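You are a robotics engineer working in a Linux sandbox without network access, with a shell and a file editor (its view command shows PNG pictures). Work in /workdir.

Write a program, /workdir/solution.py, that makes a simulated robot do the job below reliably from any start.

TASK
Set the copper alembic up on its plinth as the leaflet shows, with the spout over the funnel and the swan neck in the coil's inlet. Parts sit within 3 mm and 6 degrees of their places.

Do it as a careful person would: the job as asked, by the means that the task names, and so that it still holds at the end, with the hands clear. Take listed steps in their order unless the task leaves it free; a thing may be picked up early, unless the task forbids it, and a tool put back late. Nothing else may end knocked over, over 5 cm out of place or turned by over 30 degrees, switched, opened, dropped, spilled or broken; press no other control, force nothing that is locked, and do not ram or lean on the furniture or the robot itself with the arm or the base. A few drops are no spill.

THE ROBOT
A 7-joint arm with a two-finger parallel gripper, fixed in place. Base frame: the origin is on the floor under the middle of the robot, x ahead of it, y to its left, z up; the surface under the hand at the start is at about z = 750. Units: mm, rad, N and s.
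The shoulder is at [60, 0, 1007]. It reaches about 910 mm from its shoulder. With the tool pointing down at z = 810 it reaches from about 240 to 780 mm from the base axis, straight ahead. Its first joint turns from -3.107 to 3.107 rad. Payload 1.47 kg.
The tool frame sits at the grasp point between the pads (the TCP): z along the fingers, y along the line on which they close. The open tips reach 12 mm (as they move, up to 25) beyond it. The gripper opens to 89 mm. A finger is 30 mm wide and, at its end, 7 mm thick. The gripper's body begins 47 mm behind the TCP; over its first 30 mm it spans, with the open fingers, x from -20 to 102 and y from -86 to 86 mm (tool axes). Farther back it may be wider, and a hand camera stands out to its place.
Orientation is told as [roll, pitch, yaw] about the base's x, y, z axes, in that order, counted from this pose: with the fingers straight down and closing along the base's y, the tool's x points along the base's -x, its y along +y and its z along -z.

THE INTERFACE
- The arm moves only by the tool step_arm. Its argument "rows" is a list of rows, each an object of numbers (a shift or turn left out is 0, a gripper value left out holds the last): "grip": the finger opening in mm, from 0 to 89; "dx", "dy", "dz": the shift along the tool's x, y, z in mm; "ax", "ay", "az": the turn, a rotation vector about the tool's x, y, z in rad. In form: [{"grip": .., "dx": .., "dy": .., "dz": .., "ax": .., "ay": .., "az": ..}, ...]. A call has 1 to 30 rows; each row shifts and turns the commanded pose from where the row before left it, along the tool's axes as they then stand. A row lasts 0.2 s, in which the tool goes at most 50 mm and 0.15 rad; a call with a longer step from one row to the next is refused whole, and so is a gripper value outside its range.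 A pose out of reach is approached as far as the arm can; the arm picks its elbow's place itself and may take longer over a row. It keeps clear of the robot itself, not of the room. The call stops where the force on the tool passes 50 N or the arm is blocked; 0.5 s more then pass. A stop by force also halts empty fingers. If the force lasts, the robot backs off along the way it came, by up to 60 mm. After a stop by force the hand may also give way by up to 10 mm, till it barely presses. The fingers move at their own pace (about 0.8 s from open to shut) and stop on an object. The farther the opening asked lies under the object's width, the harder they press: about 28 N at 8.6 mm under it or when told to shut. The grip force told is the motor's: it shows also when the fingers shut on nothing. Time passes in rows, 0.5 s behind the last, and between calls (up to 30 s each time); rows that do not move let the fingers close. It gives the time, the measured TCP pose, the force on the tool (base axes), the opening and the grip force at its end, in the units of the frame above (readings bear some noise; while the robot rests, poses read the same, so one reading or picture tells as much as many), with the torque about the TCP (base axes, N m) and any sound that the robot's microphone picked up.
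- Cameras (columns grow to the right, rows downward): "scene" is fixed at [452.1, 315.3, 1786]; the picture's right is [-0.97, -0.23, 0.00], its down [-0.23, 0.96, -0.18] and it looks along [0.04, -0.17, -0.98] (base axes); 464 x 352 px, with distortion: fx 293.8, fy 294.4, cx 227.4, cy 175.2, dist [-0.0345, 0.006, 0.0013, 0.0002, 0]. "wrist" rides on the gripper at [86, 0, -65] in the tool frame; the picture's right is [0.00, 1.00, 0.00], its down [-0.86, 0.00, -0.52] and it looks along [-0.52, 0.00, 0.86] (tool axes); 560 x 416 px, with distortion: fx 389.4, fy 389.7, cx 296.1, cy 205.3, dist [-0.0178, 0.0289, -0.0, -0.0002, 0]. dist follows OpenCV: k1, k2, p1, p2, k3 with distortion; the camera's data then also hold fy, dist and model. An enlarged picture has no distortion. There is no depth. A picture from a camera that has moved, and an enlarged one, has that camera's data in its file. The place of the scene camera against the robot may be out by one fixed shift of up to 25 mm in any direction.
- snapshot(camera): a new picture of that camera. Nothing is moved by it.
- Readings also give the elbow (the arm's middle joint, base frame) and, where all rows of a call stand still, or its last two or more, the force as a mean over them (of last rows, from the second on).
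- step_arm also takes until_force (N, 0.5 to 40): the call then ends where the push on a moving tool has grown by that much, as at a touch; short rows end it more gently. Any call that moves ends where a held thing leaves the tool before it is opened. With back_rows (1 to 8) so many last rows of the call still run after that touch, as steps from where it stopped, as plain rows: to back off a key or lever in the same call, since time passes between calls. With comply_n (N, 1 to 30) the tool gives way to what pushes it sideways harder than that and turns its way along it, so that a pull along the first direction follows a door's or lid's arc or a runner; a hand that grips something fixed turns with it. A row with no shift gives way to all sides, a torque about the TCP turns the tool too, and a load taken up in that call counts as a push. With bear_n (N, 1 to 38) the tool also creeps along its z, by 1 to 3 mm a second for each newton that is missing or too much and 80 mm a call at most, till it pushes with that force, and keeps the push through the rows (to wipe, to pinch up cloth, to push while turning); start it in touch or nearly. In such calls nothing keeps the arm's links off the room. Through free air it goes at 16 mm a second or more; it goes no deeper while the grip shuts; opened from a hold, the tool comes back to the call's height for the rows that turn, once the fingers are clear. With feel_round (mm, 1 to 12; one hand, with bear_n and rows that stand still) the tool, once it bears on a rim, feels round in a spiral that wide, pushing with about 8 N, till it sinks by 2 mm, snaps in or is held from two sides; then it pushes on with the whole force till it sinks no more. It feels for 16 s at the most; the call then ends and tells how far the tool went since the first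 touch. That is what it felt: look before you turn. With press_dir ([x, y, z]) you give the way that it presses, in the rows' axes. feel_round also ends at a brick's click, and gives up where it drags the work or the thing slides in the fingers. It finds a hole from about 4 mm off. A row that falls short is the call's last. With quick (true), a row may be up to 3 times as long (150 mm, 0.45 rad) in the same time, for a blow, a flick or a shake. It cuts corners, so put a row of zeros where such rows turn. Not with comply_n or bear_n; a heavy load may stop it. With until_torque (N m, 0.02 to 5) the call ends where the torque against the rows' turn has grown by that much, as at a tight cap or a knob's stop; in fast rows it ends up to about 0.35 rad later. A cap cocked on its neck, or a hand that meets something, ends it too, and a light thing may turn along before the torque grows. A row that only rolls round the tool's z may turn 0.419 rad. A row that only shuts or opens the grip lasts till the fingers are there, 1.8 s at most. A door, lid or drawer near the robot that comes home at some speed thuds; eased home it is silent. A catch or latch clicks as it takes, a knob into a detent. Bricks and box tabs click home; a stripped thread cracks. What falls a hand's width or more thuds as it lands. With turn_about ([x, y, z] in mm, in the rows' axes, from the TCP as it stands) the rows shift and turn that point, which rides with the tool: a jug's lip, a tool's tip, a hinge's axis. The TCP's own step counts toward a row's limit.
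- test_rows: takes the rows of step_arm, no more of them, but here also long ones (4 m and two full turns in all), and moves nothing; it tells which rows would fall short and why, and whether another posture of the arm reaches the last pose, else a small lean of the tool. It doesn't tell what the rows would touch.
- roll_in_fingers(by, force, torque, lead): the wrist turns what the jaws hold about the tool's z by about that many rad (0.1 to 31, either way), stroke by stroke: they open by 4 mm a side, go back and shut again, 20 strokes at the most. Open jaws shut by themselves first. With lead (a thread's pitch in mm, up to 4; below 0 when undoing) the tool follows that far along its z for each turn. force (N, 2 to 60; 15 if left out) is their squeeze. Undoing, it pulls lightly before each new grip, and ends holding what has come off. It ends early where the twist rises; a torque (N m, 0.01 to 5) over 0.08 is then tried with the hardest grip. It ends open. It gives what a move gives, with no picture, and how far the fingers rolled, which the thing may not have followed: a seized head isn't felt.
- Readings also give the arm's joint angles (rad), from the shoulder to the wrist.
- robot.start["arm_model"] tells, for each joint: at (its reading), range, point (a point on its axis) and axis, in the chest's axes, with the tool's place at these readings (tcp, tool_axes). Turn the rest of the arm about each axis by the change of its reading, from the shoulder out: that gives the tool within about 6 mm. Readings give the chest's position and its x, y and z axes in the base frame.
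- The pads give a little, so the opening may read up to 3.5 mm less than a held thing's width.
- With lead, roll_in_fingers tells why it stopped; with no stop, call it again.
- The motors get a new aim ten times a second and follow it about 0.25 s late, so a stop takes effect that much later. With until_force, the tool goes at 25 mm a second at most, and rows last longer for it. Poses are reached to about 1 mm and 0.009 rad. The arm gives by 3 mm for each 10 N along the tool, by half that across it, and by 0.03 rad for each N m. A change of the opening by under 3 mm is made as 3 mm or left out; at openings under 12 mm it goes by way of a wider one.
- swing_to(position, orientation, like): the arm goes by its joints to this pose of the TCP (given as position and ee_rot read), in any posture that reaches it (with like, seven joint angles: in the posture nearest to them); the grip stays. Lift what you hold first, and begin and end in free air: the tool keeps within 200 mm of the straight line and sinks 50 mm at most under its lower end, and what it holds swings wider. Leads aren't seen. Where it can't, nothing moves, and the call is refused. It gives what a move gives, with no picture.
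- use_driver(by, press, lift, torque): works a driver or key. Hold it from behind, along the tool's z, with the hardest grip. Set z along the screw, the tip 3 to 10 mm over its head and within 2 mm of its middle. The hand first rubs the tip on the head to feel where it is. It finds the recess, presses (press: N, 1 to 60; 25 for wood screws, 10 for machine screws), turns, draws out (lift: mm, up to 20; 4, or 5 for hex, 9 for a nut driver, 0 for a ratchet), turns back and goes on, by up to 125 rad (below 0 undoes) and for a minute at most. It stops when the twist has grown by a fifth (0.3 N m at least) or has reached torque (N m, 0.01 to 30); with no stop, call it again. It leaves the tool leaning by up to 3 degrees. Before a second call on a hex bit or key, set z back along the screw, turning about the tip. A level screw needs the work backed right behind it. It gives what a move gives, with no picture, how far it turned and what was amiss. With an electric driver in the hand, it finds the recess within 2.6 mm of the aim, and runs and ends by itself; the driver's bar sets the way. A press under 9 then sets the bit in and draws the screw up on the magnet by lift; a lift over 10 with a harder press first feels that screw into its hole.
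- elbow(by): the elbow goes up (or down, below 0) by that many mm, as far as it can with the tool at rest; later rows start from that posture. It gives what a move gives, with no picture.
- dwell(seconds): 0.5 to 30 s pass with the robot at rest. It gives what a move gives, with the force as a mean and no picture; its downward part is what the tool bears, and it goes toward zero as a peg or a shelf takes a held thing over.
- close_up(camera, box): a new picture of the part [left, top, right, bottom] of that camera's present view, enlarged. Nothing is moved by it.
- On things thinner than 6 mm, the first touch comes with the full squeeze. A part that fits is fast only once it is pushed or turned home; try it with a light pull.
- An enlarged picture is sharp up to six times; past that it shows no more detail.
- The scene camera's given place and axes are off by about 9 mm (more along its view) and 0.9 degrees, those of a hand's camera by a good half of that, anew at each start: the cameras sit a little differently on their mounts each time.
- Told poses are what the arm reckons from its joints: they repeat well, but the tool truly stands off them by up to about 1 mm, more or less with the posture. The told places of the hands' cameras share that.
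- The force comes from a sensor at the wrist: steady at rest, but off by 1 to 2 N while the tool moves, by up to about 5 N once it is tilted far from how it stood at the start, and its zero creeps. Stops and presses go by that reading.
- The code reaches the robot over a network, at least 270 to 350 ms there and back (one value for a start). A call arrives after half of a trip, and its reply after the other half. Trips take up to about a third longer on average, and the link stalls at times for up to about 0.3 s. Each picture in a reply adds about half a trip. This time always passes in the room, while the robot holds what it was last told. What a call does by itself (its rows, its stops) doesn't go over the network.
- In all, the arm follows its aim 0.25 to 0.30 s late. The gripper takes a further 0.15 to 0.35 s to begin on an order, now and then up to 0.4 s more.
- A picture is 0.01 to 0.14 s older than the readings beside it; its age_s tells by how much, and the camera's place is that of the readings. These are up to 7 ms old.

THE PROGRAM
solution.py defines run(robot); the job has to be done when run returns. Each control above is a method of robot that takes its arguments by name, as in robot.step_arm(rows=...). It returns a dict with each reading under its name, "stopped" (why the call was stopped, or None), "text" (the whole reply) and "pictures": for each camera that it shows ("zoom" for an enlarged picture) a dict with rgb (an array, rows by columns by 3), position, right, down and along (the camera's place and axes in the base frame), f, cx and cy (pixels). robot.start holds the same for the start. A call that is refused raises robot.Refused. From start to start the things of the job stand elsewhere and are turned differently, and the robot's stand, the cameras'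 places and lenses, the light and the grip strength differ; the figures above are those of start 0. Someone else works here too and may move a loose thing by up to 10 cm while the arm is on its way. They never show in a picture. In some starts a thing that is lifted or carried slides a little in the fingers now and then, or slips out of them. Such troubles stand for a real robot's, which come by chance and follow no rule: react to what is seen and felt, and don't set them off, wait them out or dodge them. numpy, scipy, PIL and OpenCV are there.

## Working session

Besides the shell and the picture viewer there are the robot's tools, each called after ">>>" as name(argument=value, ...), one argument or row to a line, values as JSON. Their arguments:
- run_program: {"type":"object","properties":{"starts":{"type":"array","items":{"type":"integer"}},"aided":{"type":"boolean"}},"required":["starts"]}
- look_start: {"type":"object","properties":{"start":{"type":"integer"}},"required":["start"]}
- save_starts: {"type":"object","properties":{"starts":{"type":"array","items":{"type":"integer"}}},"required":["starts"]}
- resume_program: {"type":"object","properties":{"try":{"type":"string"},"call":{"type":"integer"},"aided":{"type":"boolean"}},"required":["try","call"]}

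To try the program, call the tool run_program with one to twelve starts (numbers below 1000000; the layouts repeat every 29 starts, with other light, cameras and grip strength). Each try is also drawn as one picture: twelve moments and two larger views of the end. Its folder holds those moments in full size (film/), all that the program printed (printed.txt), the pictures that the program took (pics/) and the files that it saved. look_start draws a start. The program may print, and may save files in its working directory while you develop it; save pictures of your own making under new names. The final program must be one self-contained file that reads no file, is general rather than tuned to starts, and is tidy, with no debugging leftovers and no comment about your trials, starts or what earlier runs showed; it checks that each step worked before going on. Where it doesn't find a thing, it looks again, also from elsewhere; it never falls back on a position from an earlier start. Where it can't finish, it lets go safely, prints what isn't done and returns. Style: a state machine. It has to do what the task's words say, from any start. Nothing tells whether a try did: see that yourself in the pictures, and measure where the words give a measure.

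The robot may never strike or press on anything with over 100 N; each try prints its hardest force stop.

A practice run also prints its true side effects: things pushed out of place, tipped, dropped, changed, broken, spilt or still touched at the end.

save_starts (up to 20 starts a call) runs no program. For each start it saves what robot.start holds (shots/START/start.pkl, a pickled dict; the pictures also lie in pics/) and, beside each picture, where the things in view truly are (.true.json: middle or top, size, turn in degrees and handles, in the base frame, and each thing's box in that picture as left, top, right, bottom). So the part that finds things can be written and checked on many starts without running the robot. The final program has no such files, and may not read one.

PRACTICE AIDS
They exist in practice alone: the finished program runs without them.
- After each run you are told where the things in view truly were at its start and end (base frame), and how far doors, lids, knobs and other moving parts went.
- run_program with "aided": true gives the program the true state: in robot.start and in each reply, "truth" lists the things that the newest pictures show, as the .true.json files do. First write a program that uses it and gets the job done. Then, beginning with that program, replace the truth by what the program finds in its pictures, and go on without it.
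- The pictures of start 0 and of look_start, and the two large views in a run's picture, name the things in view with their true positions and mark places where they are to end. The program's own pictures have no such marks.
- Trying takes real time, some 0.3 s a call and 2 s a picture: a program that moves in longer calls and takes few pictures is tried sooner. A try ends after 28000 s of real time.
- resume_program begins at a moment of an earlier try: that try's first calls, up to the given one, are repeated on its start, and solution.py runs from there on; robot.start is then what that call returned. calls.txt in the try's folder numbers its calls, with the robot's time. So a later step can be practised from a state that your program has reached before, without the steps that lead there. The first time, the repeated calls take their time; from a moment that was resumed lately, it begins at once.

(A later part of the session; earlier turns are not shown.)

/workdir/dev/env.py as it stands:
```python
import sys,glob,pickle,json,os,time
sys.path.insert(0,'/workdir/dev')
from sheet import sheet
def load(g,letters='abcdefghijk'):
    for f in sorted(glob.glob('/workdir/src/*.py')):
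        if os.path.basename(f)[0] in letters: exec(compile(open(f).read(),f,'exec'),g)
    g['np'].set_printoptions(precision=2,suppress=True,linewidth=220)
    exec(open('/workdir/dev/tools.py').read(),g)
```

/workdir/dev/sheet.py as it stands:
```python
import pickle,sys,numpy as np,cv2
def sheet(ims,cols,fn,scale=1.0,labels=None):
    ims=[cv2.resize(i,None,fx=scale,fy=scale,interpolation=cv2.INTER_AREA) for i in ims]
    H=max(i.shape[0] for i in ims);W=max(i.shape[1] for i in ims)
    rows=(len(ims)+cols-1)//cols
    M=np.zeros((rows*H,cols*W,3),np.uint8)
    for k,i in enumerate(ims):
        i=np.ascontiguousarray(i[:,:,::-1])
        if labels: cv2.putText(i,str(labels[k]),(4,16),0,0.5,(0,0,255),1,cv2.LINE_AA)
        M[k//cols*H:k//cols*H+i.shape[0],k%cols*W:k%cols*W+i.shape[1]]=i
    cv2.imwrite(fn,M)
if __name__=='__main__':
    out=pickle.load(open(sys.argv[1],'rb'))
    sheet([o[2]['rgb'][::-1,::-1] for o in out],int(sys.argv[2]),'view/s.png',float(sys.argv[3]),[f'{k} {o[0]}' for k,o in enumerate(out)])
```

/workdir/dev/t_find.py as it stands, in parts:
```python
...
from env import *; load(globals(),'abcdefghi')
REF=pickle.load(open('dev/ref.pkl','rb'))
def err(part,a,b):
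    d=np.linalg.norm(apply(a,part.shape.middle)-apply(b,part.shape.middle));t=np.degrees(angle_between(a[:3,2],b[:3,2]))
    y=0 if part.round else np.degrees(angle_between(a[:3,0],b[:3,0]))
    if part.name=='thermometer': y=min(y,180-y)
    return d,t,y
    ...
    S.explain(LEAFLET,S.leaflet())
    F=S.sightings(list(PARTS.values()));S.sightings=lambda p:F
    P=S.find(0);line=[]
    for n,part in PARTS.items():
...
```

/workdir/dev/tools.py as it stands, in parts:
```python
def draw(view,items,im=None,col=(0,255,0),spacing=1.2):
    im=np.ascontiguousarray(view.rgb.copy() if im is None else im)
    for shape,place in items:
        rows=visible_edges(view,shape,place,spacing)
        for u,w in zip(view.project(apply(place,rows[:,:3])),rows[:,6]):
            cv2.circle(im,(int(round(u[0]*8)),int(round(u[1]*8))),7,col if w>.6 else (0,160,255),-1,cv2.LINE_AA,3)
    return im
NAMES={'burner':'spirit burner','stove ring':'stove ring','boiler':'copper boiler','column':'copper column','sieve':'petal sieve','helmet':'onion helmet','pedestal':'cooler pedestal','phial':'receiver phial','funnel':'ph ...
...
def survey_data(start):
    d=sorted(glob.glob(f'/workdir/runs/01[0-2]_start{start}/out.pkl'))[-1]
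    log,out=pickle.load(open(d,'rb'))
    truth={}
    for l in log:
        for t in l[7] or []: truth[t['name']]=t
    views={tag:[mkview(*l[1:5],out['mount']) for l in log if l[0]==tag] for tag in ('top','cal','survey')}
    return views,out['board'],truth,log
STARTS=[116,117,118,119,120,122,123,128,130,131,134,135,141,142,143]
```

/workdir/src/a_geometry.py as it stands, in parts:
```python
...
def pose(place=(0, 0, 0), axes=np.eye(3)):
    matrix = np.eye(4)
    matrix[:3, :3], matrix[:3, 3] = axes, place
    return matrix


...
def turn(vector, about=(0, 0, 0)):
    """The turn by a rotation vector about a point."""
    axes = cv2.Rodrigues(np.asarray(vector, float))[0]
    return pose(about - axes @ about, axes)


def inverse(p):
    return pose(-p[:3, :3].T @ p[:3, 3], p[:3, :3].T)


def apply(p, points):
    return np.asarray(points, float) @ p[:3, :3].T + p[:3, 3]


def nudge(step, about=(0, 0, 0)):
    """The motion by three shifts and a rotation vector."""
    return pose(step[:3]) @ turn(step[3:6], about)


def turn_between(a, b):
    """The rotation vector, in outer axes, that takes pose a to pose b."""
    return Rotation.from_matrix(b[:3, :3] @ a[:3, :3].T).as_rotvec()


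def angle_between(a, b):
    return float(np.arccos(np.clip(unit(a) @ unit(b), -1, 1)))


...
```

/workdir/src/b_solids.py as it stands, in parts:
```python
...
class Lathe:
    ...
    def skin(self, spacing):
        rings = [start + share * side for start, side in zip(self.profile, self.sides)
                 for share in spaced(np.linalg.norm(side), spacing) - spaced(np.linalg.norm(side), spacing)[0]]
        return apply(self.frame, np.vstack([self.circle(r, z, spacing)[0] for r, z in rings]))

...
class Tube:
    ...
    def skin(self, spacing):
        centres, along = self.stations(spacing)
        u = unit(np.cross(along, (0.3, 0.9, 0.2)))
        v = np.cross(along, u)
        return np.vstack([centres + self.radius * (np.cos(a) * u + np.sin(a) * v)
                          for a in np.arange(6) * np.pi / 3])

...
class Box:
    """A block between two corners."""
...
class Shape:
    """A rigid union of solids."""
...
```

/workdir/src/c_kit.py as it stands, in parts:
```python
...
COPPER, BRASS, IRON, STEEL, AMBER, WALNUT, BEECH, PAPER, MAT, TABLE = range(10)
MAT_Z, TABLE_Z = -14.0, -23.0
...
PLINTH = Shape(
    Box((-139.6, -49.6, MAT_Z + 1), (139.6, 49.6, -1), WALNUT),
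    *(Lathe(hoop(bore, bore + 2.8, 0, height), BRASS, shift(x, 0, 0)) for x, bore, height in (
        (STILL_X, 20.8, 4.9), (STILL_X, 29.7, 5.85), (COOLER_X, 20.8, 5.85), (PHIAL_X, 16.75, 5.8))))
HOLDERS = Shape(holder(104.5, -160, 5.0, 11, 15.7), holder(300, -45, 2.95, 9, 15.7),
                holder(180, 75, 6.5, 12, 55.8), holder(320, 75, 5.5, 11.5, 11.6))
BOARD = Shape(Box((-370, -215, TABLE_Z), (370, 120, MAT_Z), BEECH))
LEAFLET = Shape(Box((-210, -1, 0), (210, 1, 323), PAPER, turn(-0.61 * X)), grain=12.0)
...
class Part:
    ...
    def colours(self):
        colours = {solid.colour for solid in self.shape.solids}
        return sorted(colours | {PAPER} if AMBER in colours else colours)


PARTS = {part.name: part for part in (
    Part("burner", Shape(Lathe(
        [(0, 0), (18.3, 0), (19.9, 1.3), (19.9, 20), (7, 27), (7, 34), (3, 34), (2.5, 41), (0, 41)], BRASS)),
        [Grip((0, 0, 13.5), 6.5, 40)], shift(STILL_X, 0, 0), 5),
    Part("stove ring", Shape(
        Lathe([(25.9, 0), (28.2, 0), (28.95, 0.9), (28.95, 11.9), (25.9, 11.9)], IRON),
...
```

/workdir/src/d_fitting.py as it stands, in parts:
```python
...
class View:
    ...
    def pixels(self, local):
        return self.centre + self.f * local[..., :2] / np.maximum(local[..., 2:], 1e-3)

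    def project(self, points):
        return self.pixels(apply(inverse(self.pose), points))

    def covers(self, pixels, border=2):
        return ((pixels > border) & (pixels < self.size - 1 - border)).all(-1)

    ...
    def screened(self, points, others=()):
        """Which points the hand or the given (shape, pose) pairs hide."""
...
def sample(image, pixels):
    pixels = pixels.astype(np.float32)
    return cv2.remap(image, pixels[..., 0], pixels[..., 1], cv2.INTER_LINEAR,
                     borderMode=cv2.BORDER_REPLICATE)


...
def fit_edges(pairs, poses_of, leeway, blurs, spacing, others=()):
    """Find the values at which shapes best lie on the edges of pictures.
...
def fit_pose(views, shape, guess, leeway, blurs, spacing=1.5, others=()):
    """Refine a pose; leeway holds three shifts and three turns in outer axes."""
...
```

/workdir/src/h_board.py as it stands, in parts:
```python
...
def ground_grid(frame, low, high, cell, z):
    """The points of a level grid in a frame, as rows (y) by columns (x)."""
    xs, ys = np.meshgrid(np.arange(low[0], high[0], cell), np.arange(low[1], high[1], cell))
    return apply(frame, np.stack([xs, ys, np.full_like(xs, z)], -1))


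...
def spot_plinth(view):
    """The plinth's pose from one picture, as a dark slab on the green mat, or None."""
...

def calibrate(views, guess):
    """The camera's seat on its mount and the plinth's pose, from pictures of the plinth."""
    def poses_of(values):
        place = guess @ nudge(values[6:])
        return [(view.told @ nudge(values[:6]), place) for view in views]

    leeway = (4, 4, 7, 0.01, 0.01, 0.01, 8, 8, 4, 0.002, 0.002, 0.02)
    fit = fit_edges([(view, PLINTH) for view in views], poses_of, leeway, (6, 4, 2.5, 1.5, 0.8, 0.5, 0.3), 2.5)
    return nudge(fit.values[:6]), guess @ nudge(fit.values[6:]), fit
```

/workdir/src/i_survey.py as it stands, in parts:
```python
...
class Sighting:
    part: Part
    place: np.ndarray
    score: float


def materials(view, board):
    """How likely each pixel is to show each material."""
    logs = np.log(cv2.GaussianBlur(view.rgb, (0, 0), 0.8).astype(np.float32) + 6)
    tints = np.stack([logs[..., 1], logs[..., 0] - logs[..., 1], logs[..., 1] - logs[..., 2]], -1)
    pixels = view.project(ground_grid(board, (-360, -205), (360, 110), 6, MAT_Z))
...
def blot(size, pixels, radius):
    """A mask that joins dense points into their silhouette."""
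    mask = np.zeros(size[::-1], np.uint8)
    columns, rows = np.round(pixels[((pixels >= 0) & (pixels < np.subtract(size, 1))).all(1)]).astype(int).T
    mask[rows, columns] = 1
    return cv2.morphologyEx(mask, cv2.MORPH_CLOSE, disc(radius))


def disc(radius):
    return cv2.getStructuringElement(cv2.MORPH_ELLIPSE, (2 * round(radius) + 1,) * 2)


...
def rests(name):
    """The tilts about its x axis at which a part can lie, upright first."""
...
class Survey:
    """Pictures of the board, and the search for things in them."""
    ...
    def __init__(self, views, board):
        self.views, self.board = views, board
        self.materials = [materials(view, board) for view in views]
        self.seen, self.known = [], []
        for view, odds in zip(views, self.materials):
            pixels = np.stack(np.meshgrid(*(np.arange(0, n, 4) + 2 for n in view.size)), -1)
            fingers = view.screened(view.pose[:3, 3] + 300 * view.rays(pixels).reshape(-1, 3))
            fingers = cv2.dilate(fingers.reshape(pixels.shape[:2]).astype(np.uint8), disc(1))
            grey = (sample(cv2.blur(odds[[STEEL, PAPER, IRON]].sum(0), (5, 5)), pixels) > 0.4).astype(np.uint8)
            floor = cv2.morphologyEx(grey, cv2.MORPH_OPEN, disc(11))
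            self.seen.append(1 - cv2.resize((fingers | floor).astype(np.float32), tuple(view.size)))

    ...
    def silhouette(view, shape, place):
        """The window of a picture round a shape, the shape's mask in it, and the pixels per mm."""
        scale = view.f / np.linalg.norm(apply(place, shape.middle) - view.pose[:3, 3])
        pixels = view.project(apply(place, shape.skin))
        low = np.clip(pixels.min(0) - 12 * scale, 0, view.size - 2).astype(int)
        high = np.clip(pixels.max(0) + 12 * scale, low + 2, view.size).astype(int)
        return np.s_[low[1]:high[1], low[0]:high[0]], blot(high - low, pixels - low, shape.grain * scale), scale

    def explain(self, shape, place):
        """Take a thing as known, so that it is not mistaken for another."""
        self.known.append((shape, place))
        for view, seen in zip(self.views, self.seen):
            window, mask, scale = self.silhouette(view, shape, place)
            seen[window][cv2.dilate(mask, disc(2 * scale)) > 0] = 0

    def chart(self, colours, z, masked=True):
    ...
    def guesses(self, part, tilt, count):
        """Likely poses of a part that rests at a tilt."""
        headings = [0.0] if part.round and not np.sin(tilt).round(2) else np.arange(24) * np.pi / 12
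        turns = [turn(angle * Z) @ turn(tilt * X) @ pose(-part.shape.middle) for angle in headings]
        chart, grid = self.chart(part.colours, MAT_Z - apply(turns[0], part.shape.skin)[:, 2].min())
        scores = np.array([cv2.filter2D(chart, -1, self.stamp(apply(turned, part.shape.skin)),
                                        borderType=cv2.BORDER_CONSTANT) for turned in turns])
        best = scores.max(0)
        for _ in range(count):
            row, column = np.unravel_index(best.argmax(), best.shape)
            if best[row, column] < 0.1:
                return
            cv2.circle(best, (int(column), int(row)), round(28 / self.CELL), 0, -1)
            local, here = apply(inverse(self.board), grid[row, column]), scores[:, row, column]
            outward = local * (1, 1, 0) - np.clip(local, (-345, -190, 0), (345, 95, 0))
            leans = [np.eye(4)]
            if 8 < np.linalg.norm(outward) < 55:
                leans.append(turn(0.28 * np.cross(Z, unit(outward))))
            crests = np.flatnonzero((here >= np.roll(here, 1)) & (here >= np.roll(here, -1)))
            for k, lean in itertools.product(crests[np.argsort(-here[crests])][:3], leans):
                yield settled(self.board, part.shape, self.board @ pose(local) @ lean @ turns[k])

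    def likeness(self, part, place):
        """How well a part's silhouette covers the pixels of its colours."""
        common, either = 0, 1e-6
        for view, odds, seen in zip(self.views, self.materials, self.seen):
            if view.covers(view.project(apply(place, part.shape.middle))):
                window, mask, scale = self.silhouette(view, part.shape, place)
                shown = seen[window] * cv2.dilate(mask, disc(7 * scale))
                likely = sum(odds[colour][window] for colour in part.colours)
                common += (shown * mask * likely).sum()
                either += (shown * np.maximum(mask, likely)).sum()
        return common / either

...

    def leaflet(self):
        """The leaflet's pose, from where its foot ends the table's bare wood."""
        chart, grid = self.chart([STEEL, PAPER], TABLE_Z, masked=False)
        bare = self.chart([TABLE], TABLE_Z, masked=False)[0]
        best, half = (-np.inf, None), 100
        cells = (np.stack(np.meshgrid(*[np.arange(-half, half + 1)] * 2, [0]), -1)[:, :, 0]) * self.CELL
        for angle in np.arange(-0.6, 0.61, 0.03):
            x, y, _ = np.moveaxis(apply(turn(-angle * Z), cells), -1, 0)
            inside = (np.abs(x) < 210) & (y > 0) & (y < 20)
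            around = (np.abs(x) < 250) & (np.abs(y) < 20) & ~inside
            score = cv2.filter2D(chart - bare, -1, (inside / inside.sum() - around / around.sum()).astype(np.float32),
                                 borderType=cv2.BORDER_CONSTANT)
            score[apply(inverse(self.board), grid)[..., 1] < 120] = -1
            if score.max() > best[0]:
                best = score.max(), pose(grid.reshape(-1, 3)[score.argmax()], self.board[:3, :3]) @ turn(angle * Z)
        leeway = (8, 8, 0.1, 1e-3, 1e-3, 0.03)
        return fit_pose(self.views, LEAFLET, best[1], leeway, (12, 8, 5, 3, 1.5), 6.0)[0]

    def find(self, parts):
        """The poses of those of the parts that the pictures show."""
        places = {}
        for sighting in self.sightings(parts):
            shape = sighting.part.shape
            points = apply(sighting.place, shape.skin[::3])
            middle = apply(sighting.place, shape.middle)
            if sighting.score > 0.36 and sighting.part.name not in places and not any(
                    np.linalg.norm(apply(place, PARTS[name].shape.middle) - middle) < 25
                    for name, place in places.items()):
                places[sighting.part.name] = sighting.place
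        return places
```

```bash
cd /workdir && python - <<'E'
s=open('src/i_survey.py').read()
s=s.replace('''        low = np.clip(pixels.min(0) - 12 * scale, 0, view.size - 2).astype(int)
        high = np.clip(pixels.max(0) + 12 * scale, low + 2, view.size).astype(int)
        return np.s_[low[1]:high[1], low[0]:high[0]], blot(high - low, pixels - low, shape.grain * scale), scale
''','''        low = np.floor(np.maximum(pixels.min(0), -view.size) - 10 * scale).astype(int)
        high = np.clip(pixels.max(0) + 10 * scale, low + 2, 2 * view.size).astype(int)
        return low, blot(high - low, pixels - low, shape.grain * scale), scale
''').replace('''"""The window of a picture round a shape, the shape's mask in it, and the pixels per mm."""''','''"""A shape's mask in a picture: its corner, the mask and the pixels per mm."""''')
s=s.replace('''            window, mask, scale = self.silhouette(view, shape, place)
            seen[window][cv2.dilate(mask, disc(2 * scale)) > 0] = 0
''','''            corner, mask, scale = self.silhouette(view, shape, place)
            seen *= 1 - cut(cv2.dilate(mask, disc(2 * scale)), -corner, view.size)
''').replace('''        self.known.append((shape, place))
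''','').replace("self.seen, self.known = [], []","self.seen = []")
s=s.replace('''def disc(radius):''','''def cut(image, corner, size):
    """A window of an image, which may reach beyond it."""
    return cv2.warpAffine(image, np.float32([[1, 0, -corner[0]], [0, 1, -corner[1]]]), tuple(map(int, size)),
                          flags=cv2.INTER_NEAREST)


def disc(radius):''')
a=s.index('    def likeness');b=s.index('    def leaflet')
s=s[:a]+'''    def align(self, part, place, reach=0.0):
        """Slide a part to where its silhouettes best cover the pixels of its colours; tell how well."""
        slides = ground_grid(np.eye(4), (-reach, -reach), (reach + 0.1, reach + 0.1), 1.5, 0)
        middle, common, either = apply(place, part.shape.middle), 0 * slides[..., 0], 1.0
        for view, odds, seen in zip(self.views, self.materials, self.seen):
            if view.covers(view.project(middle)):
                corner, mask, scale = self.silhouette(view, part.shape, place)
                pad = int(2 * reach * scale) + 1
                window = corner - pad, np.add(mask.shape[::-1], 2 * pad)
                shown = cut(seen, *window)
                likely = shown * sum(cut(odds[colour], *window) for colour in part.colours)
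                moves = view.project(middle + slides) - view.project(middle) + pad
                inside, around, area = (
                    sample(cv2.matchTemplate(image, stamp.astype(np.float32), cv2.TM_CCORR), moves)
                    for image, stamp in ((likely, mask), (likely, cv2.dilate(mask, disc(7 * scale)) - mask),
                                         (shown, mask)))
                common, either = common + inside, either + area + around + 0.03 * mask.sum()
        likeness = (common / either).ravel()
        return Sighting(part, pose(slides.reshape(-1, 3)[likeness.argmax()]) @ place, likeness.max())

    def judge(self, rough):
        """Fit a sighting to the pictures' edges and score it by edges and colours."""
        part, place = rough.part, rough.place
        if not part.round and place[2, 2] > 0.8:
            place = max((self.align(part, place @ turn(angle * Z)) for angle in np.arange(24) * np.pi / 12),
                        key=lambda sighting: sighting.score).place
        middle = apply(place, part.shape.middle)
        views = [view for view in self.views
                 if view.covers(view.project(middle), 10) and not view.screened(middle[None])[0]]
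        views = sorted(views, key=lambda view: np.linalg.norm(view.pose[:3, 3] - middle))[:3]
        place, fit = fit_pose(views, part.shape, place, (2.5, 2.5, 2, 0.1, 0.1, 0.15), (2.2, 1.4, 0.8), 2.5)
        odds = 1 - 0.06 * (1 - rough.place[2, 2])
        return Sighting(part, place, odds * np.sqrt(fit.support * self.align(part, place).score))

    def sightings(self, parts):
        found = []
        for part in parts:
            rivals = sum(bool(set(other.colours) & set(part.colours)) for other in parts)
            rough = [self.align(part, guess, 12) for tilt in rests(part.name)
                     for guess in self.guesses(part, tilt, rivals + 2)]
            rough.sort(key=lambda sighting: -sighting.score)
            found += [self.judge(sighting) for sighting in rough[:14] if sighting.score > 0.7 * rough[0].score]
        return sorted(found, key=lambda sighting: -sighting.score)

'''+s[b:]
a=s.index('    def find(')
s=s[:a]+'''    def find(self, parts):
        """The poses of those of the parts that the pictures show, each on a spot of its own."""
        spots, best = [], {}
        for sighting in self.sightings(parts):
            middle = apply(sighting.place, sighting.part.shape.skin.mean(0))
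            near = [k for k, spot in enumerate(spots) if np.linalg.norm(spot - middle) < 28] or [len(spots)]
            if near[0] == len(spots):
                spots.append(middle)
            best.setdefault((sighting.part.name, near[0]), sighting)
        scores = np.array([[best[part.name, k].score if (part.name, k) in best else 0 for k in range(len(spots))]
                           for part in parts])
        return {parts[row].name: best[parts[row].name, k].place
                for row, k in zip(*linear_sum_assignment(np.maximum(scores, 0.33), maximize=True))
                if scores[row, k] > 0.33}
'''
s=s.replace('''headings = [0.0] if part.round and not np.sin(tilt).round(2) else np.arange(24) * np.pi / 12
        turns = [turn(angle * Z) @ turn(tilt * X) @ pose(-part.shape.middle) for angle in headings]''','''headings = [0.0] if part.round and not np.sin(tilt).round(2) else np.arange(24) * np.pi / 12
        turns = [turn(angle * Z) @ turn(tilt * X) @ pose(-part.shape.skin.mean(0)) for angle in headings]''')
open('src/i_survey.py','w').write(s)
s=open('dev/t_find.py').read()
s=s.replace("P=S.find(0)","P=S.find(list(PARTS.values()))").replace("    if part.name=='thermometer'","    if part.name=='coil': y=0\n    if part.name=='thermometer'")
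open('dev/t_find.py','w').write(s)
E
cat > dev/tf.sh <<'E'
export OMP_NUM_THREADS=1 OPENBLAS_NUM_THREADS=1; cd /workdir; (python dev/t_find.py 116 117 118 119 120 122 123 128 > /tmp/o1 2>&1 &  python dev/t_find.py 130 131 134 135 141 142 143 > /tmp/o2 2>&1; wait); cat /tmp/o1 /tmp/o2
E
sh dev/tf.sh
```

```text
116 138 26 
117 133 25 buck 0.00 vs 0.65buck* [16  1 64] | coil 0.61 vs 0.59colu [0 0 0]
118 147 27 burn 0.00 vs 0.36burn* [6 6 0] | colu 0.00 vs 0.44colu* MISS | siev 0.57 vs 0.55siev* [0 1 0] | funn 0.00 vs 0.39funn* MISS | buck 0.00 vs 0.73buck* [23  4 92] | ther 0.44 vs 0.38ther* [3 6 6]
119 134 27 buck 0.00 vs 0.70buck* [ 32   0 170]
120 150 24 helm 0.60 vs 0.67helm* [0 0 0] | buck 0.71 vs 0.70buck* [0 0 0]
122 134 23 colu 0.00 vs 0.60colu* [442  19   0] | helm 0.00 vs 0.54helm* [ 14 111   0] | funn 0.00 vs 0.42funn* MISS | buck 0.00 vs 0.70buck* [20  0 75] | coil 0.59 vs 0.60colu MISS
123 146 25 funn 0.00 vs 0.40funn* MISS | buck 0.00 vs 0.58buck* [ 6  1 24] | ther 0.44 vs 0.42ther* [0 2 2]
128 136 23 
130 141 23 helm 0.61 vs 0.61helm* [0 0 0] | buck 0.65 vs 0.61buck* [1 0 0]
131 138 27 buck 0.72 vs 0.68buck* [0 0 0]
134 135 28 phia 0.00 vs 0.23phia* MISS
135 140 28 colu 0.00 vs 0.41colu* MISS | buck 0.00 vs 0.63buck* [13  0 47] | coil 0.00 vs 0.35coil* MISS | ther 0.00 vs 0.31ther* MISS
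141 142 24 buck 0.67 vs 0.66buck* [0 0 0] | coil 0.56 vs 0.54colu [0 0 0]
142 146 22 funn 0.00 vs 0.40funn* MISS
143 143 24 stov 0.44 vs 0.40stov* [0 0 0] | buck 0.65 vs 0.66buck* [17  1 45]
```

```bash
cd /workdir && cat > dev/t_dbg.py <<'E'
import sys; sys.path.insert(0,'/workdir/dev')
from env import *; load(globals(),'abcdefghi')
REF=pickle.load(open('dev/ref.pkl','rb'))
cols=np.array([(255,100,0),(255,255,0),(0,0,0),(0,200,255),(200,0,120),(90,50,30),(220,170,100),(255,255,255),(60,140,60),(170,150,130)],float)
rows=[]
for a in sys.argv[1:]:
    s,n=a.split(':');s=int(s);n=n.replace('_',' ');part=PARTS[n]
    V,board,truth,log=survey_data(s);S=Survey(V['survey'],board);S.explain(LEAFLET,S.leaflet())
    ref=REF[s][n];c=apply(ref,part.shape.middle)
    G=[g for t in rests(n) for g in S.guesses(part,t,7) if np.linalg.norm(apply(g,part.shape.middle)-c)<35]
    R=sorted([S.align(part,g,12) for g in G],key=lambda x:-x.score)
    print(a,'ref like',round(S.align(part,ref).score,2),'judge',round(S.judge(Sighting(part,ref,0)).score,2),[(round(r.score,2),int(np.degrees(angle_between(r.place[:3,2],ref[:3,2]))),int(np.linalg.norm(apply(r.place,part.shape.middle)-c))) for r in R[:5]])
    ims=[]
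    for k,v in enumerate(S.views):
        u=v.project(c)
        if v.covers(u,10) and len(ims)<8:
            im=draw(v,[(part.shape,R[0].place)],spacing=3) if R else v.rgb
            m=(np.einsum('kij,kc->ijc',S.materials[k],cols)*(0.3+.7*S.seen[k][...,None])).astype(np.uint8)
            ims+=[cv2.resize(cut(x,(u-55).astype(int),(110,110)),None,fx=1.8,fy=1.8) for x in (im,m)]
    rows+=ims+[ims[0]*0]*(8-len(ims))
sheet(rows,8,'view/a.png')
E
python dev/t_dbg.py 122:column 142:funnel 134:phial 119:bucket 135:coil 135:thermometer 118:burner
```

```text
122:column ref like 0.68 judge 0.66 [(np.float64(0.68), 0, 0), (np.float64(0.66), 179, 0), (np.float64(0.55), 89, 2), (np.float64(0.54), 90, 2), (np.float64(0.54), 89, 2)]
142:funnel ref like 0.58 judge 0.64 [(np.float64(0.57), 0, 1), (np.float64(0.39), 63, 9), (np.float64(0.39), 64, 12), (np.float64(0.38), 63, 16), (np.float64(0.35), 179, 2)]
134:phial ref like 0.36 judge 0.44 [(np.float64(0.37), 16, 3), (np.float64(0.36), 0, 3), (np.float64(0.36), 74, 4), (np.float64(0.36), 89, 5), (np.float64(0.36), 105, 8)]
119:bucket ref like 0.81 judge 0.73 [(np.float64(0.78), 0, 30), (np.float64(0.77), 0, 1), (np.float64(0.77), 0, 9), (np.float64(0.75), 179, 2), (np.float64(0.73), 179, 10)]
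135:coil ref like 0.74 judge 0.56 [(np.float64(0.7), 0, 2), (np.float64(0.69), 0, 2), (np.float64(0.69), 0, 2), (np.float64(0.58), 16, 2), (np.float64(0.58), 16, 3)]
135:thermometer ref like 0.56 judge 0.53 [(np.float64(0.57), 16, 4), (np.float64(0.57), 16, 4), (np.float64(0.54), 0, 2), (np.float64(0.54), 0, 2), (np.float64(0.45), 179, 6)]
118:burner ref like 0.63 judge 0.47 [(np.float64(0.64), 6, 4), (np.float64(0.63), 22, 8), (np.float64(0.62), 133, 11), (np.float64(0.61), 128, 9), (np.float64(0.6), 138, 12)]
```

View /workdir/view/a.png

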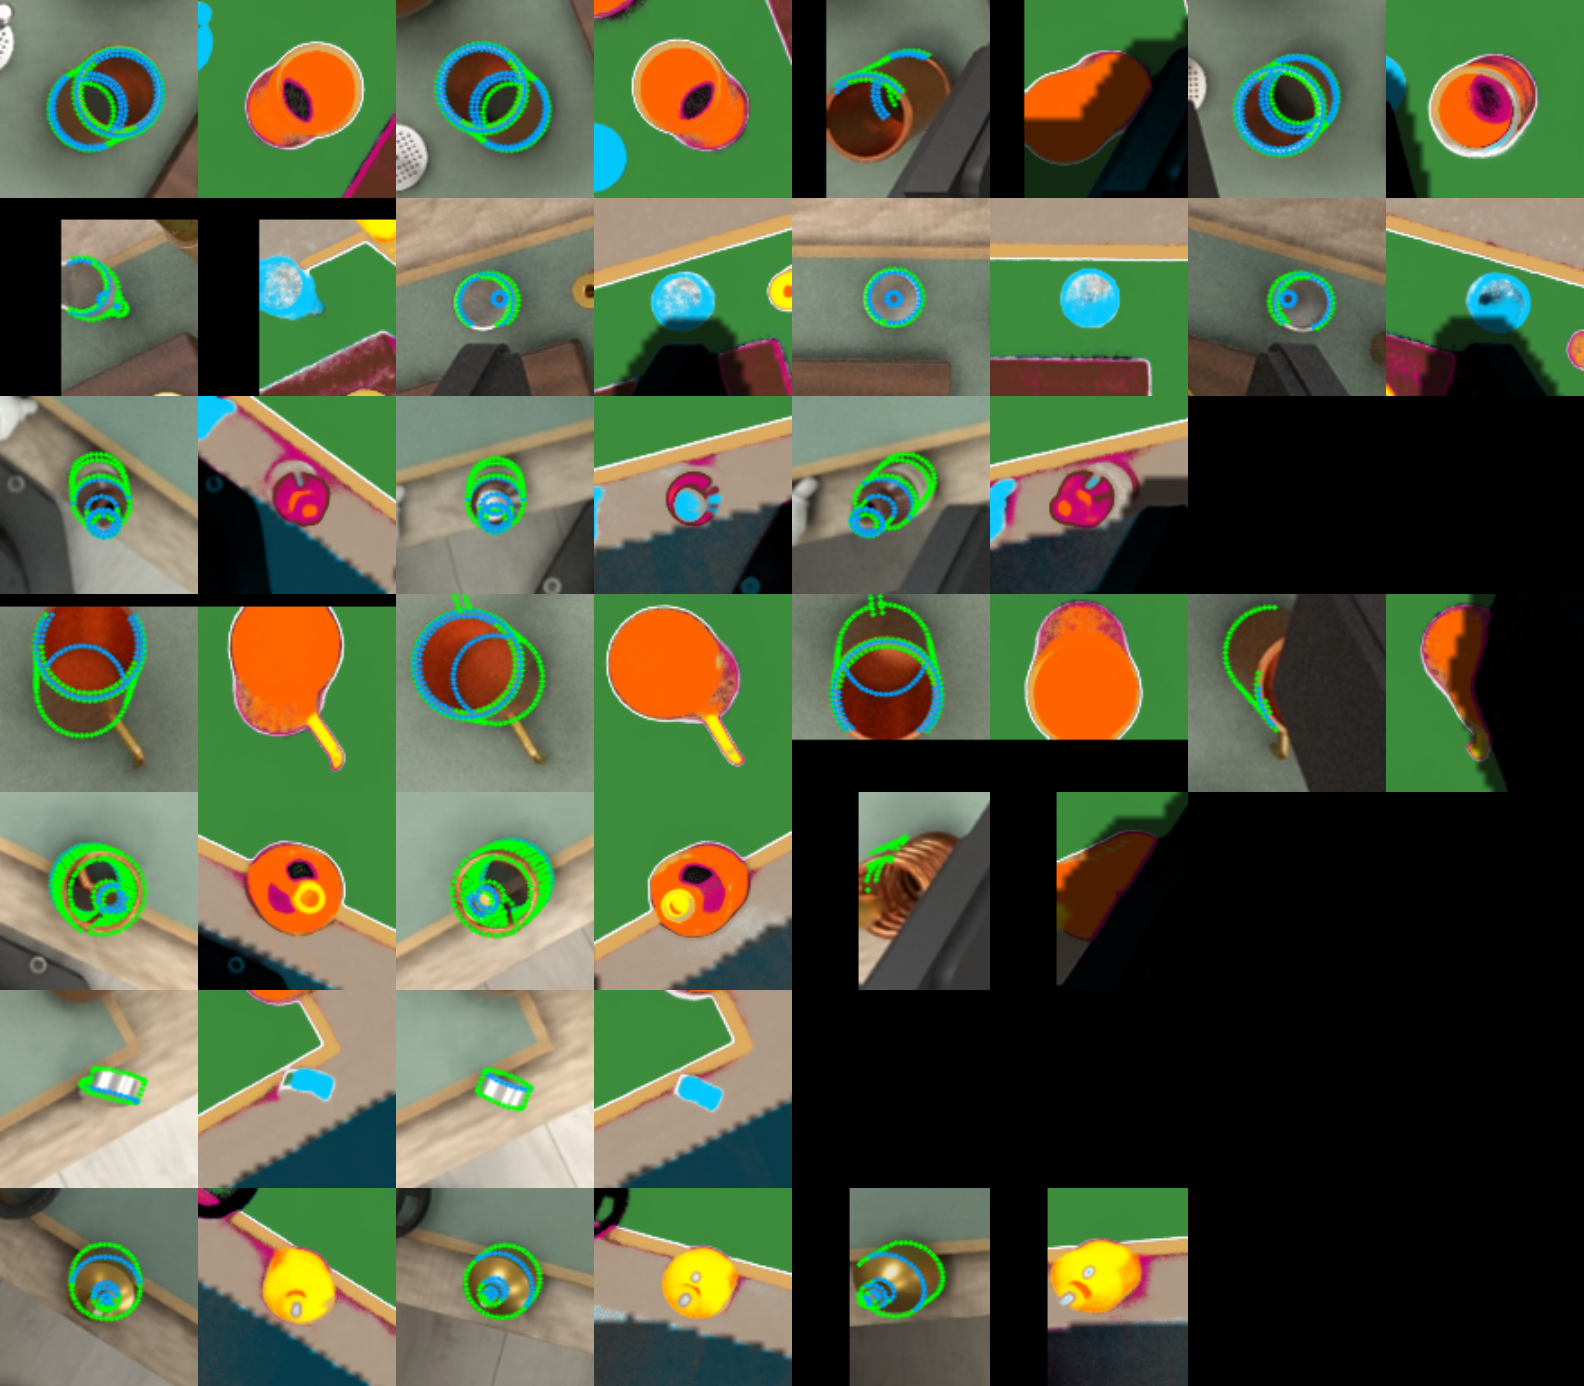

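```bash
cd /workdir && python - <<'E'
s=open('src/i_survey.py').read()
a=s.index('    def judge');b=s.index('    def leaflet')
s=s[:a]+'''    def spin(self, part, place):
        """Turn a part about its axis till each of its solids lies on its own colour."""
        places = place @ np.array([turn(angle * Z) for angle in np.arange(72) * np.pi / 36])
        scores = np.zeros(len(places))
        for solid in part.shape.solids:
            points = np.array([apply(turned, solid.skin(6.0)) for turned in places])
            for view, odds, seen in zip(self.views, self.materials, self.seen):
                pixels = view.project(points)
                scores += ((sample(odds[solid.colour], pixels) - 0.3) * sample(seen, pixels) * view.covers(pixels)).mean(1)
        return places[scores.argmax()]

    def judge(self, rough):
        """Fit a sighting to the pictures' edges and score it by edges and colours."""
        part, place = rough.part, rough.place
        if not part.round and place[2, 2] > 0.8:
            place = self.spin(part, place)
        views = [view for view in self.views
                 if view.covers(view.project(rough.middle), 10) and not view.screened(rough.middle[None])[0]]
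        views = sorted(views, key=lambda view: np.linalg.norm(view.pose[:3, 3] - rough.middle))[:3]
        place, fit = fit_pose(views, part.shape, place, (2.5, 2.5, 2, 0.1, 0.1, 0.15), (2.2, 1.4, 0.8), 2.5)
        odds = 1 - 0.06 * (1 - rough.place[2, 2])
        return Sighting(part, place, odds * np.sqrt(fit.support * self.align(part, place).score))

    def spots(self, parts):
        """For each spot where something lies, the best sighting of each part that it may be."""
        rough = [self.align(part, guess, 12) for part in parts for tilt in rests(part.name)
                 for guess in self.guesses(part, tilt, 2 + sum(other.colours[0] in part.colours for other in parts))]
        rough.sort(key=lambda sighting: -sighting.score)
        while rough and rough[0].score > 0.2:
            near = [np.linalg.norm(sighting.middle - rough[0].middle) < 28 for sighting in rough]
            here, spot = list(itertools.compress(rough, near)), {}
            rough = [sighting for sighting, taken in zip(rough, near) if not taken]
            for part in parts:
                likely = [sighting for sighting in here
                          if sighting.part is part and sighting.score > 0.7 * here[0].score]
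                upright = [sighting for sighting in likely if sighting.place[2, 2] > 0.9]
                fallen = [sighting for sighting in likely if sighting.place[2, 2] <= 0.9
                          and sighting.score > 0.9 * likely[0].score]
                if likely:
                    spot[part.name] = max(map(self.judge, upright[:3] + fallen[:4]), key=lambda s: s.score)
            yield spot

'''+s[b:]
a=s.index('    def find(')
s=s[:a]+'''    def find(self, parts):
        """The poses of those of the parts that the pictures show, each on a spot of its own."""
        spots = list(self.spots(parts))
        scores = np.array([[spot[part.name].score if part.name in spot else 0 for spot in spots] for part in parts])
        return {parts[row].name: spots[k][parts[row].name].place
                for row, k in zip(*linear_sum_assignment(np.maximum(scores, 0.33), maximize=True))
                if scores[row, k] > 0.33}
'''
s=s.replace('''    score: float

''','''    score: float

    @cached_property
    def middle(self):
        return apply(self.place, self.part.shape.skin.mean(0))

''',1)
open('src/i_survey.py','w').write(s)
s=open('dev/t_find.py').read()
s=s.replace("F=S.sightings(list(PARTS.values()));S.sightings=lambda p:F","SP=list(S.spots(list(PARTS.values())));S.spots=lambda p:SP;F=[f for sp in SP for f in sp.values()]")
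open('dev/t_find.py','w').write(s)
E
sh dev/tf.sh
```

```text
116 75 35 coil 0.58 vs 0.56colu [0 0 0]
117 71 31 coil 0.60 vs 0.59colu [0 0 0]
118 82 32 burn 0.00 vs 0.28coil [6 6 0] | colu 0.55 vs 0.52colu* [3 2 0] | coil 0.54 vs 0.52colu [0 0 0] | ther 0.44 vs 0.58ther* [342  86  51]
119 80 30 
120 74 32 helm 0.60 vs 0.65helm* [0 0 0]
122 76 32 helm 0.00 vs 0.54helm* [ 14 111   0] | coil 0.55 vs 0.60colu [0 0 0]
123 71 31 funn 0.00 vs 0.40funn* [ 3 11  0] | coil 0.58 vs 0.54colu [0 0 0] | ther 0.44 vs 0.40funn [0 2 2]
128 76 29 
130 75 29 
131 76 30 
134 73 32 phia 0.44 vs 0.23phia* [0 0 0]
135 68 31 
141 77 30 coil 0.57 vs 0.54colu [0 0 0]
142 69 30 
143 81 30 buck 0.00 vs 0.65buck* [9 1 1] | ther 0.55 vs 0.61ther* [474  89  83]
```

```bash
cd /workdir && cat > /tmp/t.py <<'E'
import sys; sys.path.insert(0,'/workdir/dev')
from env import *; load(globals(),'abcdefghi')
REF=pickle.load(open('dev/ref.pkl','rb'))
for s in (118,128,122,131,119):
    V,board,truth,log=survey_data(s)
    m0=inverse(V['cal'][0].told)@V['cal'][0].pose
    print(s,'mount',m0[:3,3],turn_between(np.eye(4),m0)*1e3)
    # per-view residual
    for v in V['cal']:
        p,f=fit_pose([v],PLINTH,board,(2,2,2,.005,.005,.005),(1.5,.8,.4),2.)
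        print('   ',f.values[:3],f.values[3:]*1e3,round(f.support,2),end='')
    print()
    names=['boiler','column','pedestal','bucket','burner','sieve','helmet','stove ring']
    things=[(PLINTH,board),(HOLDERS,board)]+[(PARTS[n].shape,REF[s][n]) for n in names]
    pairs=[(v,k) for v in V['cal']+V['survey'] for k,(sh,p) in enumerate(things) if v.covers(v.project(apply(p,sh.middle)),-60)]
    def po(x):
        m=m0@nudge(x[:6]);P=[pose(x[6+3*k:9+3*k])@p for k,(sh,p) in enumerate(things)]
        return [(v.told@m,P[k]) for v,k in pairs]
    f=fit_edges([(v,things[k][0]) for v,k in pairs],po,[3,3,3,.01,.01,.01]+[3]*(3*len(things)),(2,1.2,.8,.5),2.5)
    print('  joint',f.values[:3],f.values[3:6]*1e3,round(f.support,2),'plinth',board[:3,3],f.values[6:9],truth['walnut plinth']['centre'])
    print('  ',[ (apply(REF[s][n],PARTS[n].shape.middle)+f.values[12+3*k:15+3*k]-truth[NAMES[n]]['centre']).round(1).tolist() for k,n in enumerate(names[:3]+names[3:]) if n!='bucket'])
E
python /tmp/t.py
```

```text
118 mount [ 2.31 -2.6  -0.79] [ 5.62  0.04 12.03]
    [ 0.39  0.46 -0.6 ] [4.13 0.31 1.68] 0.74    [-0.09  0.17  0.07] [-1.85 -4.8  -0.4 ] 0.76    [-0.01 -0.32  0.01] [ 3.16 -0.78  1.17] 0.81    [0.69 0.06 0.5 ] [-3.73 -8.16 -1.42] 0.68    [-0.18 -0.12 -0.25] [-0.47 -3.18 -1.07] 0.76
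  joint [ 0.63  0.48 -0.06] [  1.16  -0.65 -10.96] 0.52 plinth [752.2   48.51 772.9 ] [-0.19  0.01  0.35] [754.0, 50.0, 769.0]
   [[0.9, -1.1, 0.8], [-1.3, -1.5, 0.9], [-2.1, -1.3, 0.2], [-0.8, -0.6, 0.5], [-1.7, -0.9, 1.6], [-1.0, -1.9, 0.4], [-0.5, -0.7, -0.6]]
128 mount [ 0.57  1.39 -5.85] [ 5.86  4.92 -7.01]
    [-0.09  0.07 -0.47] [ 0.4  -3.25  1.13] 0.74    [0.04 0.01 0.15] [-0.47 -2.84  0.22] 0.72    [0.1  0.36 0.02] [-3.3   4.29 -2.01] 0.82    [-0.16 -0.11  0.06] [ 1.46 -2.95  0.4 ] 0.69    [0.18 0.04 0.15] [0.03 0.6  1.02] 0.75
  joint [0.94 0.14 0.24] [ 0.78 -4.06  5.64] 0.59 plinth [602.71   0.08 773.05] [0.09 0.   0.01] [604.0, 0.0, 769.0]
   [[-1.0, 0.2, 0.6], [-1.3, 0.4, -1.0], [-0.9, 0.1, -0.0], [-1.1, -0.4, 0.9], [-0.9, -0.1, 1.0], [-1.8, 0.7, -0.8], [-1.8, -0.1, 0.2]]
122 mount [-1.09  0.89 -9.77] [-3.53  9.33 -2.77]
    [-0.06 -0.32  0.59] [-1.29 -1.69 -0.25] 0.78    [-0.08 -0.21 -0.18] [ 0.54 -5.33  0.77] 0.73    [-0.26  0.01  0.18] [-1.78  4.08 -1.27] 0.81    [-0.07  0.2  -0.22] [-2.2  -0.19 -0.27] 0.7    [ 0.28 -0.02 -0.11] [-0.81  0.01  1.3 ] 0.76
  joint [ 0.91 -1.49  0.42] [-5.51 -3.57  0.63] 0.62 plinth [604.24 -49.3  771.57] [ 0.13  0.02 -0.06] [604.0, -50.0, 769.0]
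   [[0.6, 1.1, 0.3], [0.6, 0.8, -0.9], [1.3, 0.3, -1.5], [1.3, -0.2, -2.4], [0.5, 0.7, 0.2], [0.8, 1.4, -1.0], [0.7, 0.6, -1.1]]
131 mount [ 3.84 -2.06 -5.  ] [-0.49 -0.54 -4.7 ]
    [-0.08 -0.23  0.45] [-1.45 -0.9  -0.83] 0.7    [ 0.01 -0.13 -0.4 ] [ 0.97 -4.91  0.21] 0.71    [-0.15 -0.04  0.1 ] [0.72 1.91 0.3 ] 0.74    [0.12 0.13 0.18] [-1.11 -5.86 -0.27] 0.7    [-0.12 -0.01  0.08] [ 0.   -0.01 -0.56] 0.74
  joint [ 0.11 -0.35  0.22] [-1.14 -0.49 -0.52] 0.63 plinth [703.61  50.36 772.45] [ 0.02 -0.02  0.04] [703.0, 50.0, 769.0]
   [[-0.2, 0.4, 0.1], [0.1, 0.3, -0.2], [0.2, 0.2, -0.8], [0.0, 0.7, -0.5], [0.1, 0.4, 0.8], [0.5, -0.2, -0.5], [-0.1, 0.3, -0.6]]
119 mount [1.38 4.5  0.46] [ 4.51 -1.99 -2.79]
    [-0.22  0.   -0.14] [-0.49 -2.35 -0.07] 0.74    [ 0.17  0.11 -0.17] [-0.38 -3.07 -0.02] 0.7    [0.06 0.02 0.07] [0.31 0.92 0.11] 0.8    [0.15 0.08 0.  ] [0.09 0.26 0.4 ] 0.69    [-0.28  0.18  0.63] [ 1.79 -0.6   0.86] 0.75
  joint [ 0.26 -0.13  0.24] [-0.44 -1.   -0.24] 0.65 plinth [603.4   -0.13 773.48] [ 0.   -0.01  0.01] [603.0, 0.0, 769.0]
   [[-0.3, -0.5, 0.8], [0.0, -1.1, 0.1], [-0.1, 0.1, 0.8], [-0.2, -0.1, 0.9], [-0.2, -0.3, 1.5], [-0.3, -0.6, 0.7], [0.3, -0.2, 0.0]]
```

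```bash
cd /workdir && python - <<'E'
s=open('src/c_kit.py').read()
s=s.replace("BOARD = Shape(Box((-370, -215, TABLE_Z), (370, 120, MAT_Z), BEECH))","BOARD = Shape(Box((-370, -215, TABLE_Z), (370, 120, MAT_Z), BEECH), grain=40.0)\nMAT_SHEET = Shape(Box((-365, -210, MAT_Z - 0.1), (365, 115, MAT_Z), MAT), grain=40.0)")
open('src/c_kit.py','w').write(s)
s=open('src/h_board.py').read()
a=s.index('def calibrate')
s=s[:a]+'''def calibrate(views, guess):
    """The camera's seat on its mount and the poses of the board and the plinth."""
    def solution(values):
        plinth = guess @ nudge(values[6:12])
        return nudge(values[:6]), plinth @ nudge([*values[12:14], 0, 0, 0, values[14]]), plinth

    def poses_of(values):
        mount, board, plinth = solution(values)
        return [(view.told @ mount, plinth if shape is PLINTH else board) for view, shape in pairs]

    pairs = list(itertools.product(views, (PLINTH, MAT_SHEET, HOLDERS)))
    leeway = (4, 4, 7, 0.01, 0.01, 0.01, 8, 8, 4, 0.002, 0.002, 0.02, 1, 1, 0.005)
    fit = fit_edges(pairs, poses_of, leeway, (7, 4, 2.5, 1.5, 0.8, 0.5, 0.4), 4.0)
    return *solution(fit.values), fit
'''
open('src/h_board.py','w').write(s)
E
cat > /tmp/t.py <<'E'
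import sys; sys.path.insert(0,'/workdir/dev')
from env import *; load(globals(),'abcdefghi')
REF=pickle.load(open('dev/ref.pkl','rb'));M={}
for s in STARTS:
    V,board,truth,log=survey_data(s)
    views=V['cal']+V['survey']
    for v in views+V['top']: v.pose=v.told
    g=spot_plinth(V['top'][0]);g=pose(g[:3,3])@turn(np.arctan2(g[1,0],g[0,0])*Z)
    t0=time.time();m,b,p,f=calibrate(views,g);t0=time.time()-t0
    M[s]=m,b,p
    for v in views: v.pose=v.told@m
    E=[]
    for n in ['boiler','column','pedestal','burner','sieve','helmet','stove ring']:
        c=apply(REF[s][n],PARTS[n].shape.middle)
        if truth[NAMES[n]]['tilt']: continue
        q,ff=fit_pose([v for v in V['survey'] if v.covers(v.project(c),10)],PARTS[n].shape,REF[s][n],(2,2,2,.02,.02,.02),(2,1.2,.8),2.)
        E.append([*(apply(q,PARTS[n].shape.middle)-truth[NAMES[n]]['centre']),ff.support])
    E=np.array(E)
    print(s,round(t0,1),f.values[:3],f.values[3:6]*1e3,round(f.support,2),'pl',p[:3,3]-truth['walnut plinth']['centre'],(np.degrees(np.arctan2(p[1,0],p[0,0]))+90).round(2),f.values[12:14],'parts',E.mean(0),E[:,:3].std(0))
pickle.dump(M,open('dev/mounts.pkl','wb'))
E
python /tmp/t.py
```

```text
116 2.8 [-3.74 -3.39  0.41] [ 2.2  -0.14 -0.64] 0.63 pl [-0.05  0.21  3.88] 0.0 [3.54 3.57] parts [-0.65  0.35 -0.14  0.67] [0.23 0.26 1.24]
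117 2.6 [1.31 3.88 3.8 ] [-5.02  3.44 -9.4 ] 0.59 pl [-0.54  0.09  3.46] 0.0 [-3.01  3.76] parts [-0.11  0.1  -0.31  0.64] [0.25 0.18 1.02]
118 2.6 [ 1.16 -2.62 -0.34] [ 5.57  4.08 -1.69] 0.61 pl [-1.78 -1.49  3.97] -0.11 [3.63 3.66] parts [-1.34 -1.29 -0.62  0.62] [0.39 0.39 0.99]
119 2.8 [1.83 4.08 0.87] [ 3.08 -3.69 -3.01] 0.61 pl [ 0.37 -0.14  4.55] 0.01 [3.43 3.55] parts [-0.27 -0.25  0.67  0.68] [0.24 0.38 0.67]
120 2.9 [-3.71 -0.08 -2.14] [ 2.85  3.15 -4.08] 0.59 pl [0.07 0.32 3.98] -0.02 [-3.1  -3.45] parts [-0.29  0.2   0.08  0.65] [0.16 0.12 0.47]
122 2.7 [-0.11 -0.99 -9.08] [-10.05   5.66  -1.55] 0.6 pl [0.34 0.69 2.52] 0.05 [3.35 3.61] parts [ 0.72  0.67 -1.49  0.66] [0.26 0.25 0.84]
123 2.6 [ 0.07 -2.03  7.48] [-2.59 -7.09 -3.12] 0.62 pl [ 0.01 -0.38  4.12] -0.06 [ 3.4  -3.46] parts [-0.54 -0.23 -0.36  0.67] [0.08 0.19 0.51]
128 2.7 [ 1.95  1.59 -5.59] [ 6.56 -0.11  0.25] 0.62 pl [-1.4   0.04  4.24] -0.0 [-2.93  3.45] parts [-1.26  0.06  0.27  0.68] [0.26 0.4  0.98]
130 2.7 [-4.26 -0.8   7.24] [-12.59  -0.37   4.66] 0.64 pl [0.69 0.47 3.8 ] 0.03 [-2.96  3.67] parts [0.08 0.32 0.25 0.68] [0.17 0.13 0.93]
131 2.7 [ 3.95 -2.6  -4.53] [-2.29 -0.96 -5.31] 0.59 pl [0.62 0.31 3.46] -0.0 [3.91 3.58] parts [ 0.05  0.23 -0.66  0.61] [0.24 0.22 0.64]
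134 2.6 [-3.49 -5.52 -0.39] [-5.58  5.87 -3.96] 0.57 pl [0.55 1.06 3.28] 0.02 [3.73 3.54] parts [-0.29  1.25 -0.51  0.59] [0.21 0.22 0.56]
135 2.8 [ 1.19  3.29 -1.92] [2.36 8.2  3.11] 0.62 pl [0.34 0.15 3.75] -0.04 [3.59 3.55] parts [-0.1   0.22 -0.68  0.65] [0.12 0.13 1.04]
141 2.7 [ 0.81 -0.39  1.76] [-2.26 -0.45  9.44] 0.59 pl [-0.64 -0.47  3.82] 0.02 [3.61 3.55] parts [-0.09 -0.55 -0.31  0.61] [0.16 0.29 0.86]
142 2.7 [-1.16  3.88 -0.79] [-9.14 -7.06 -2.24] 0.61 pl [0.04 0.36 4.03] 0.05 [3.8  3.76] parts [-0.61  0.21 -0.31  0.65] [0.24 0.26 0.31]
143 2.6 [ 0.08 -3.13 -0.11] [-1.52 -5.    1.19] 0.6 pl [-0.31  0.72  3.47] 45.06 [ 3.64 -3.52] parts [-0.76  0.4  -0.49  0.64] [0.24 0.19 0.68]
```

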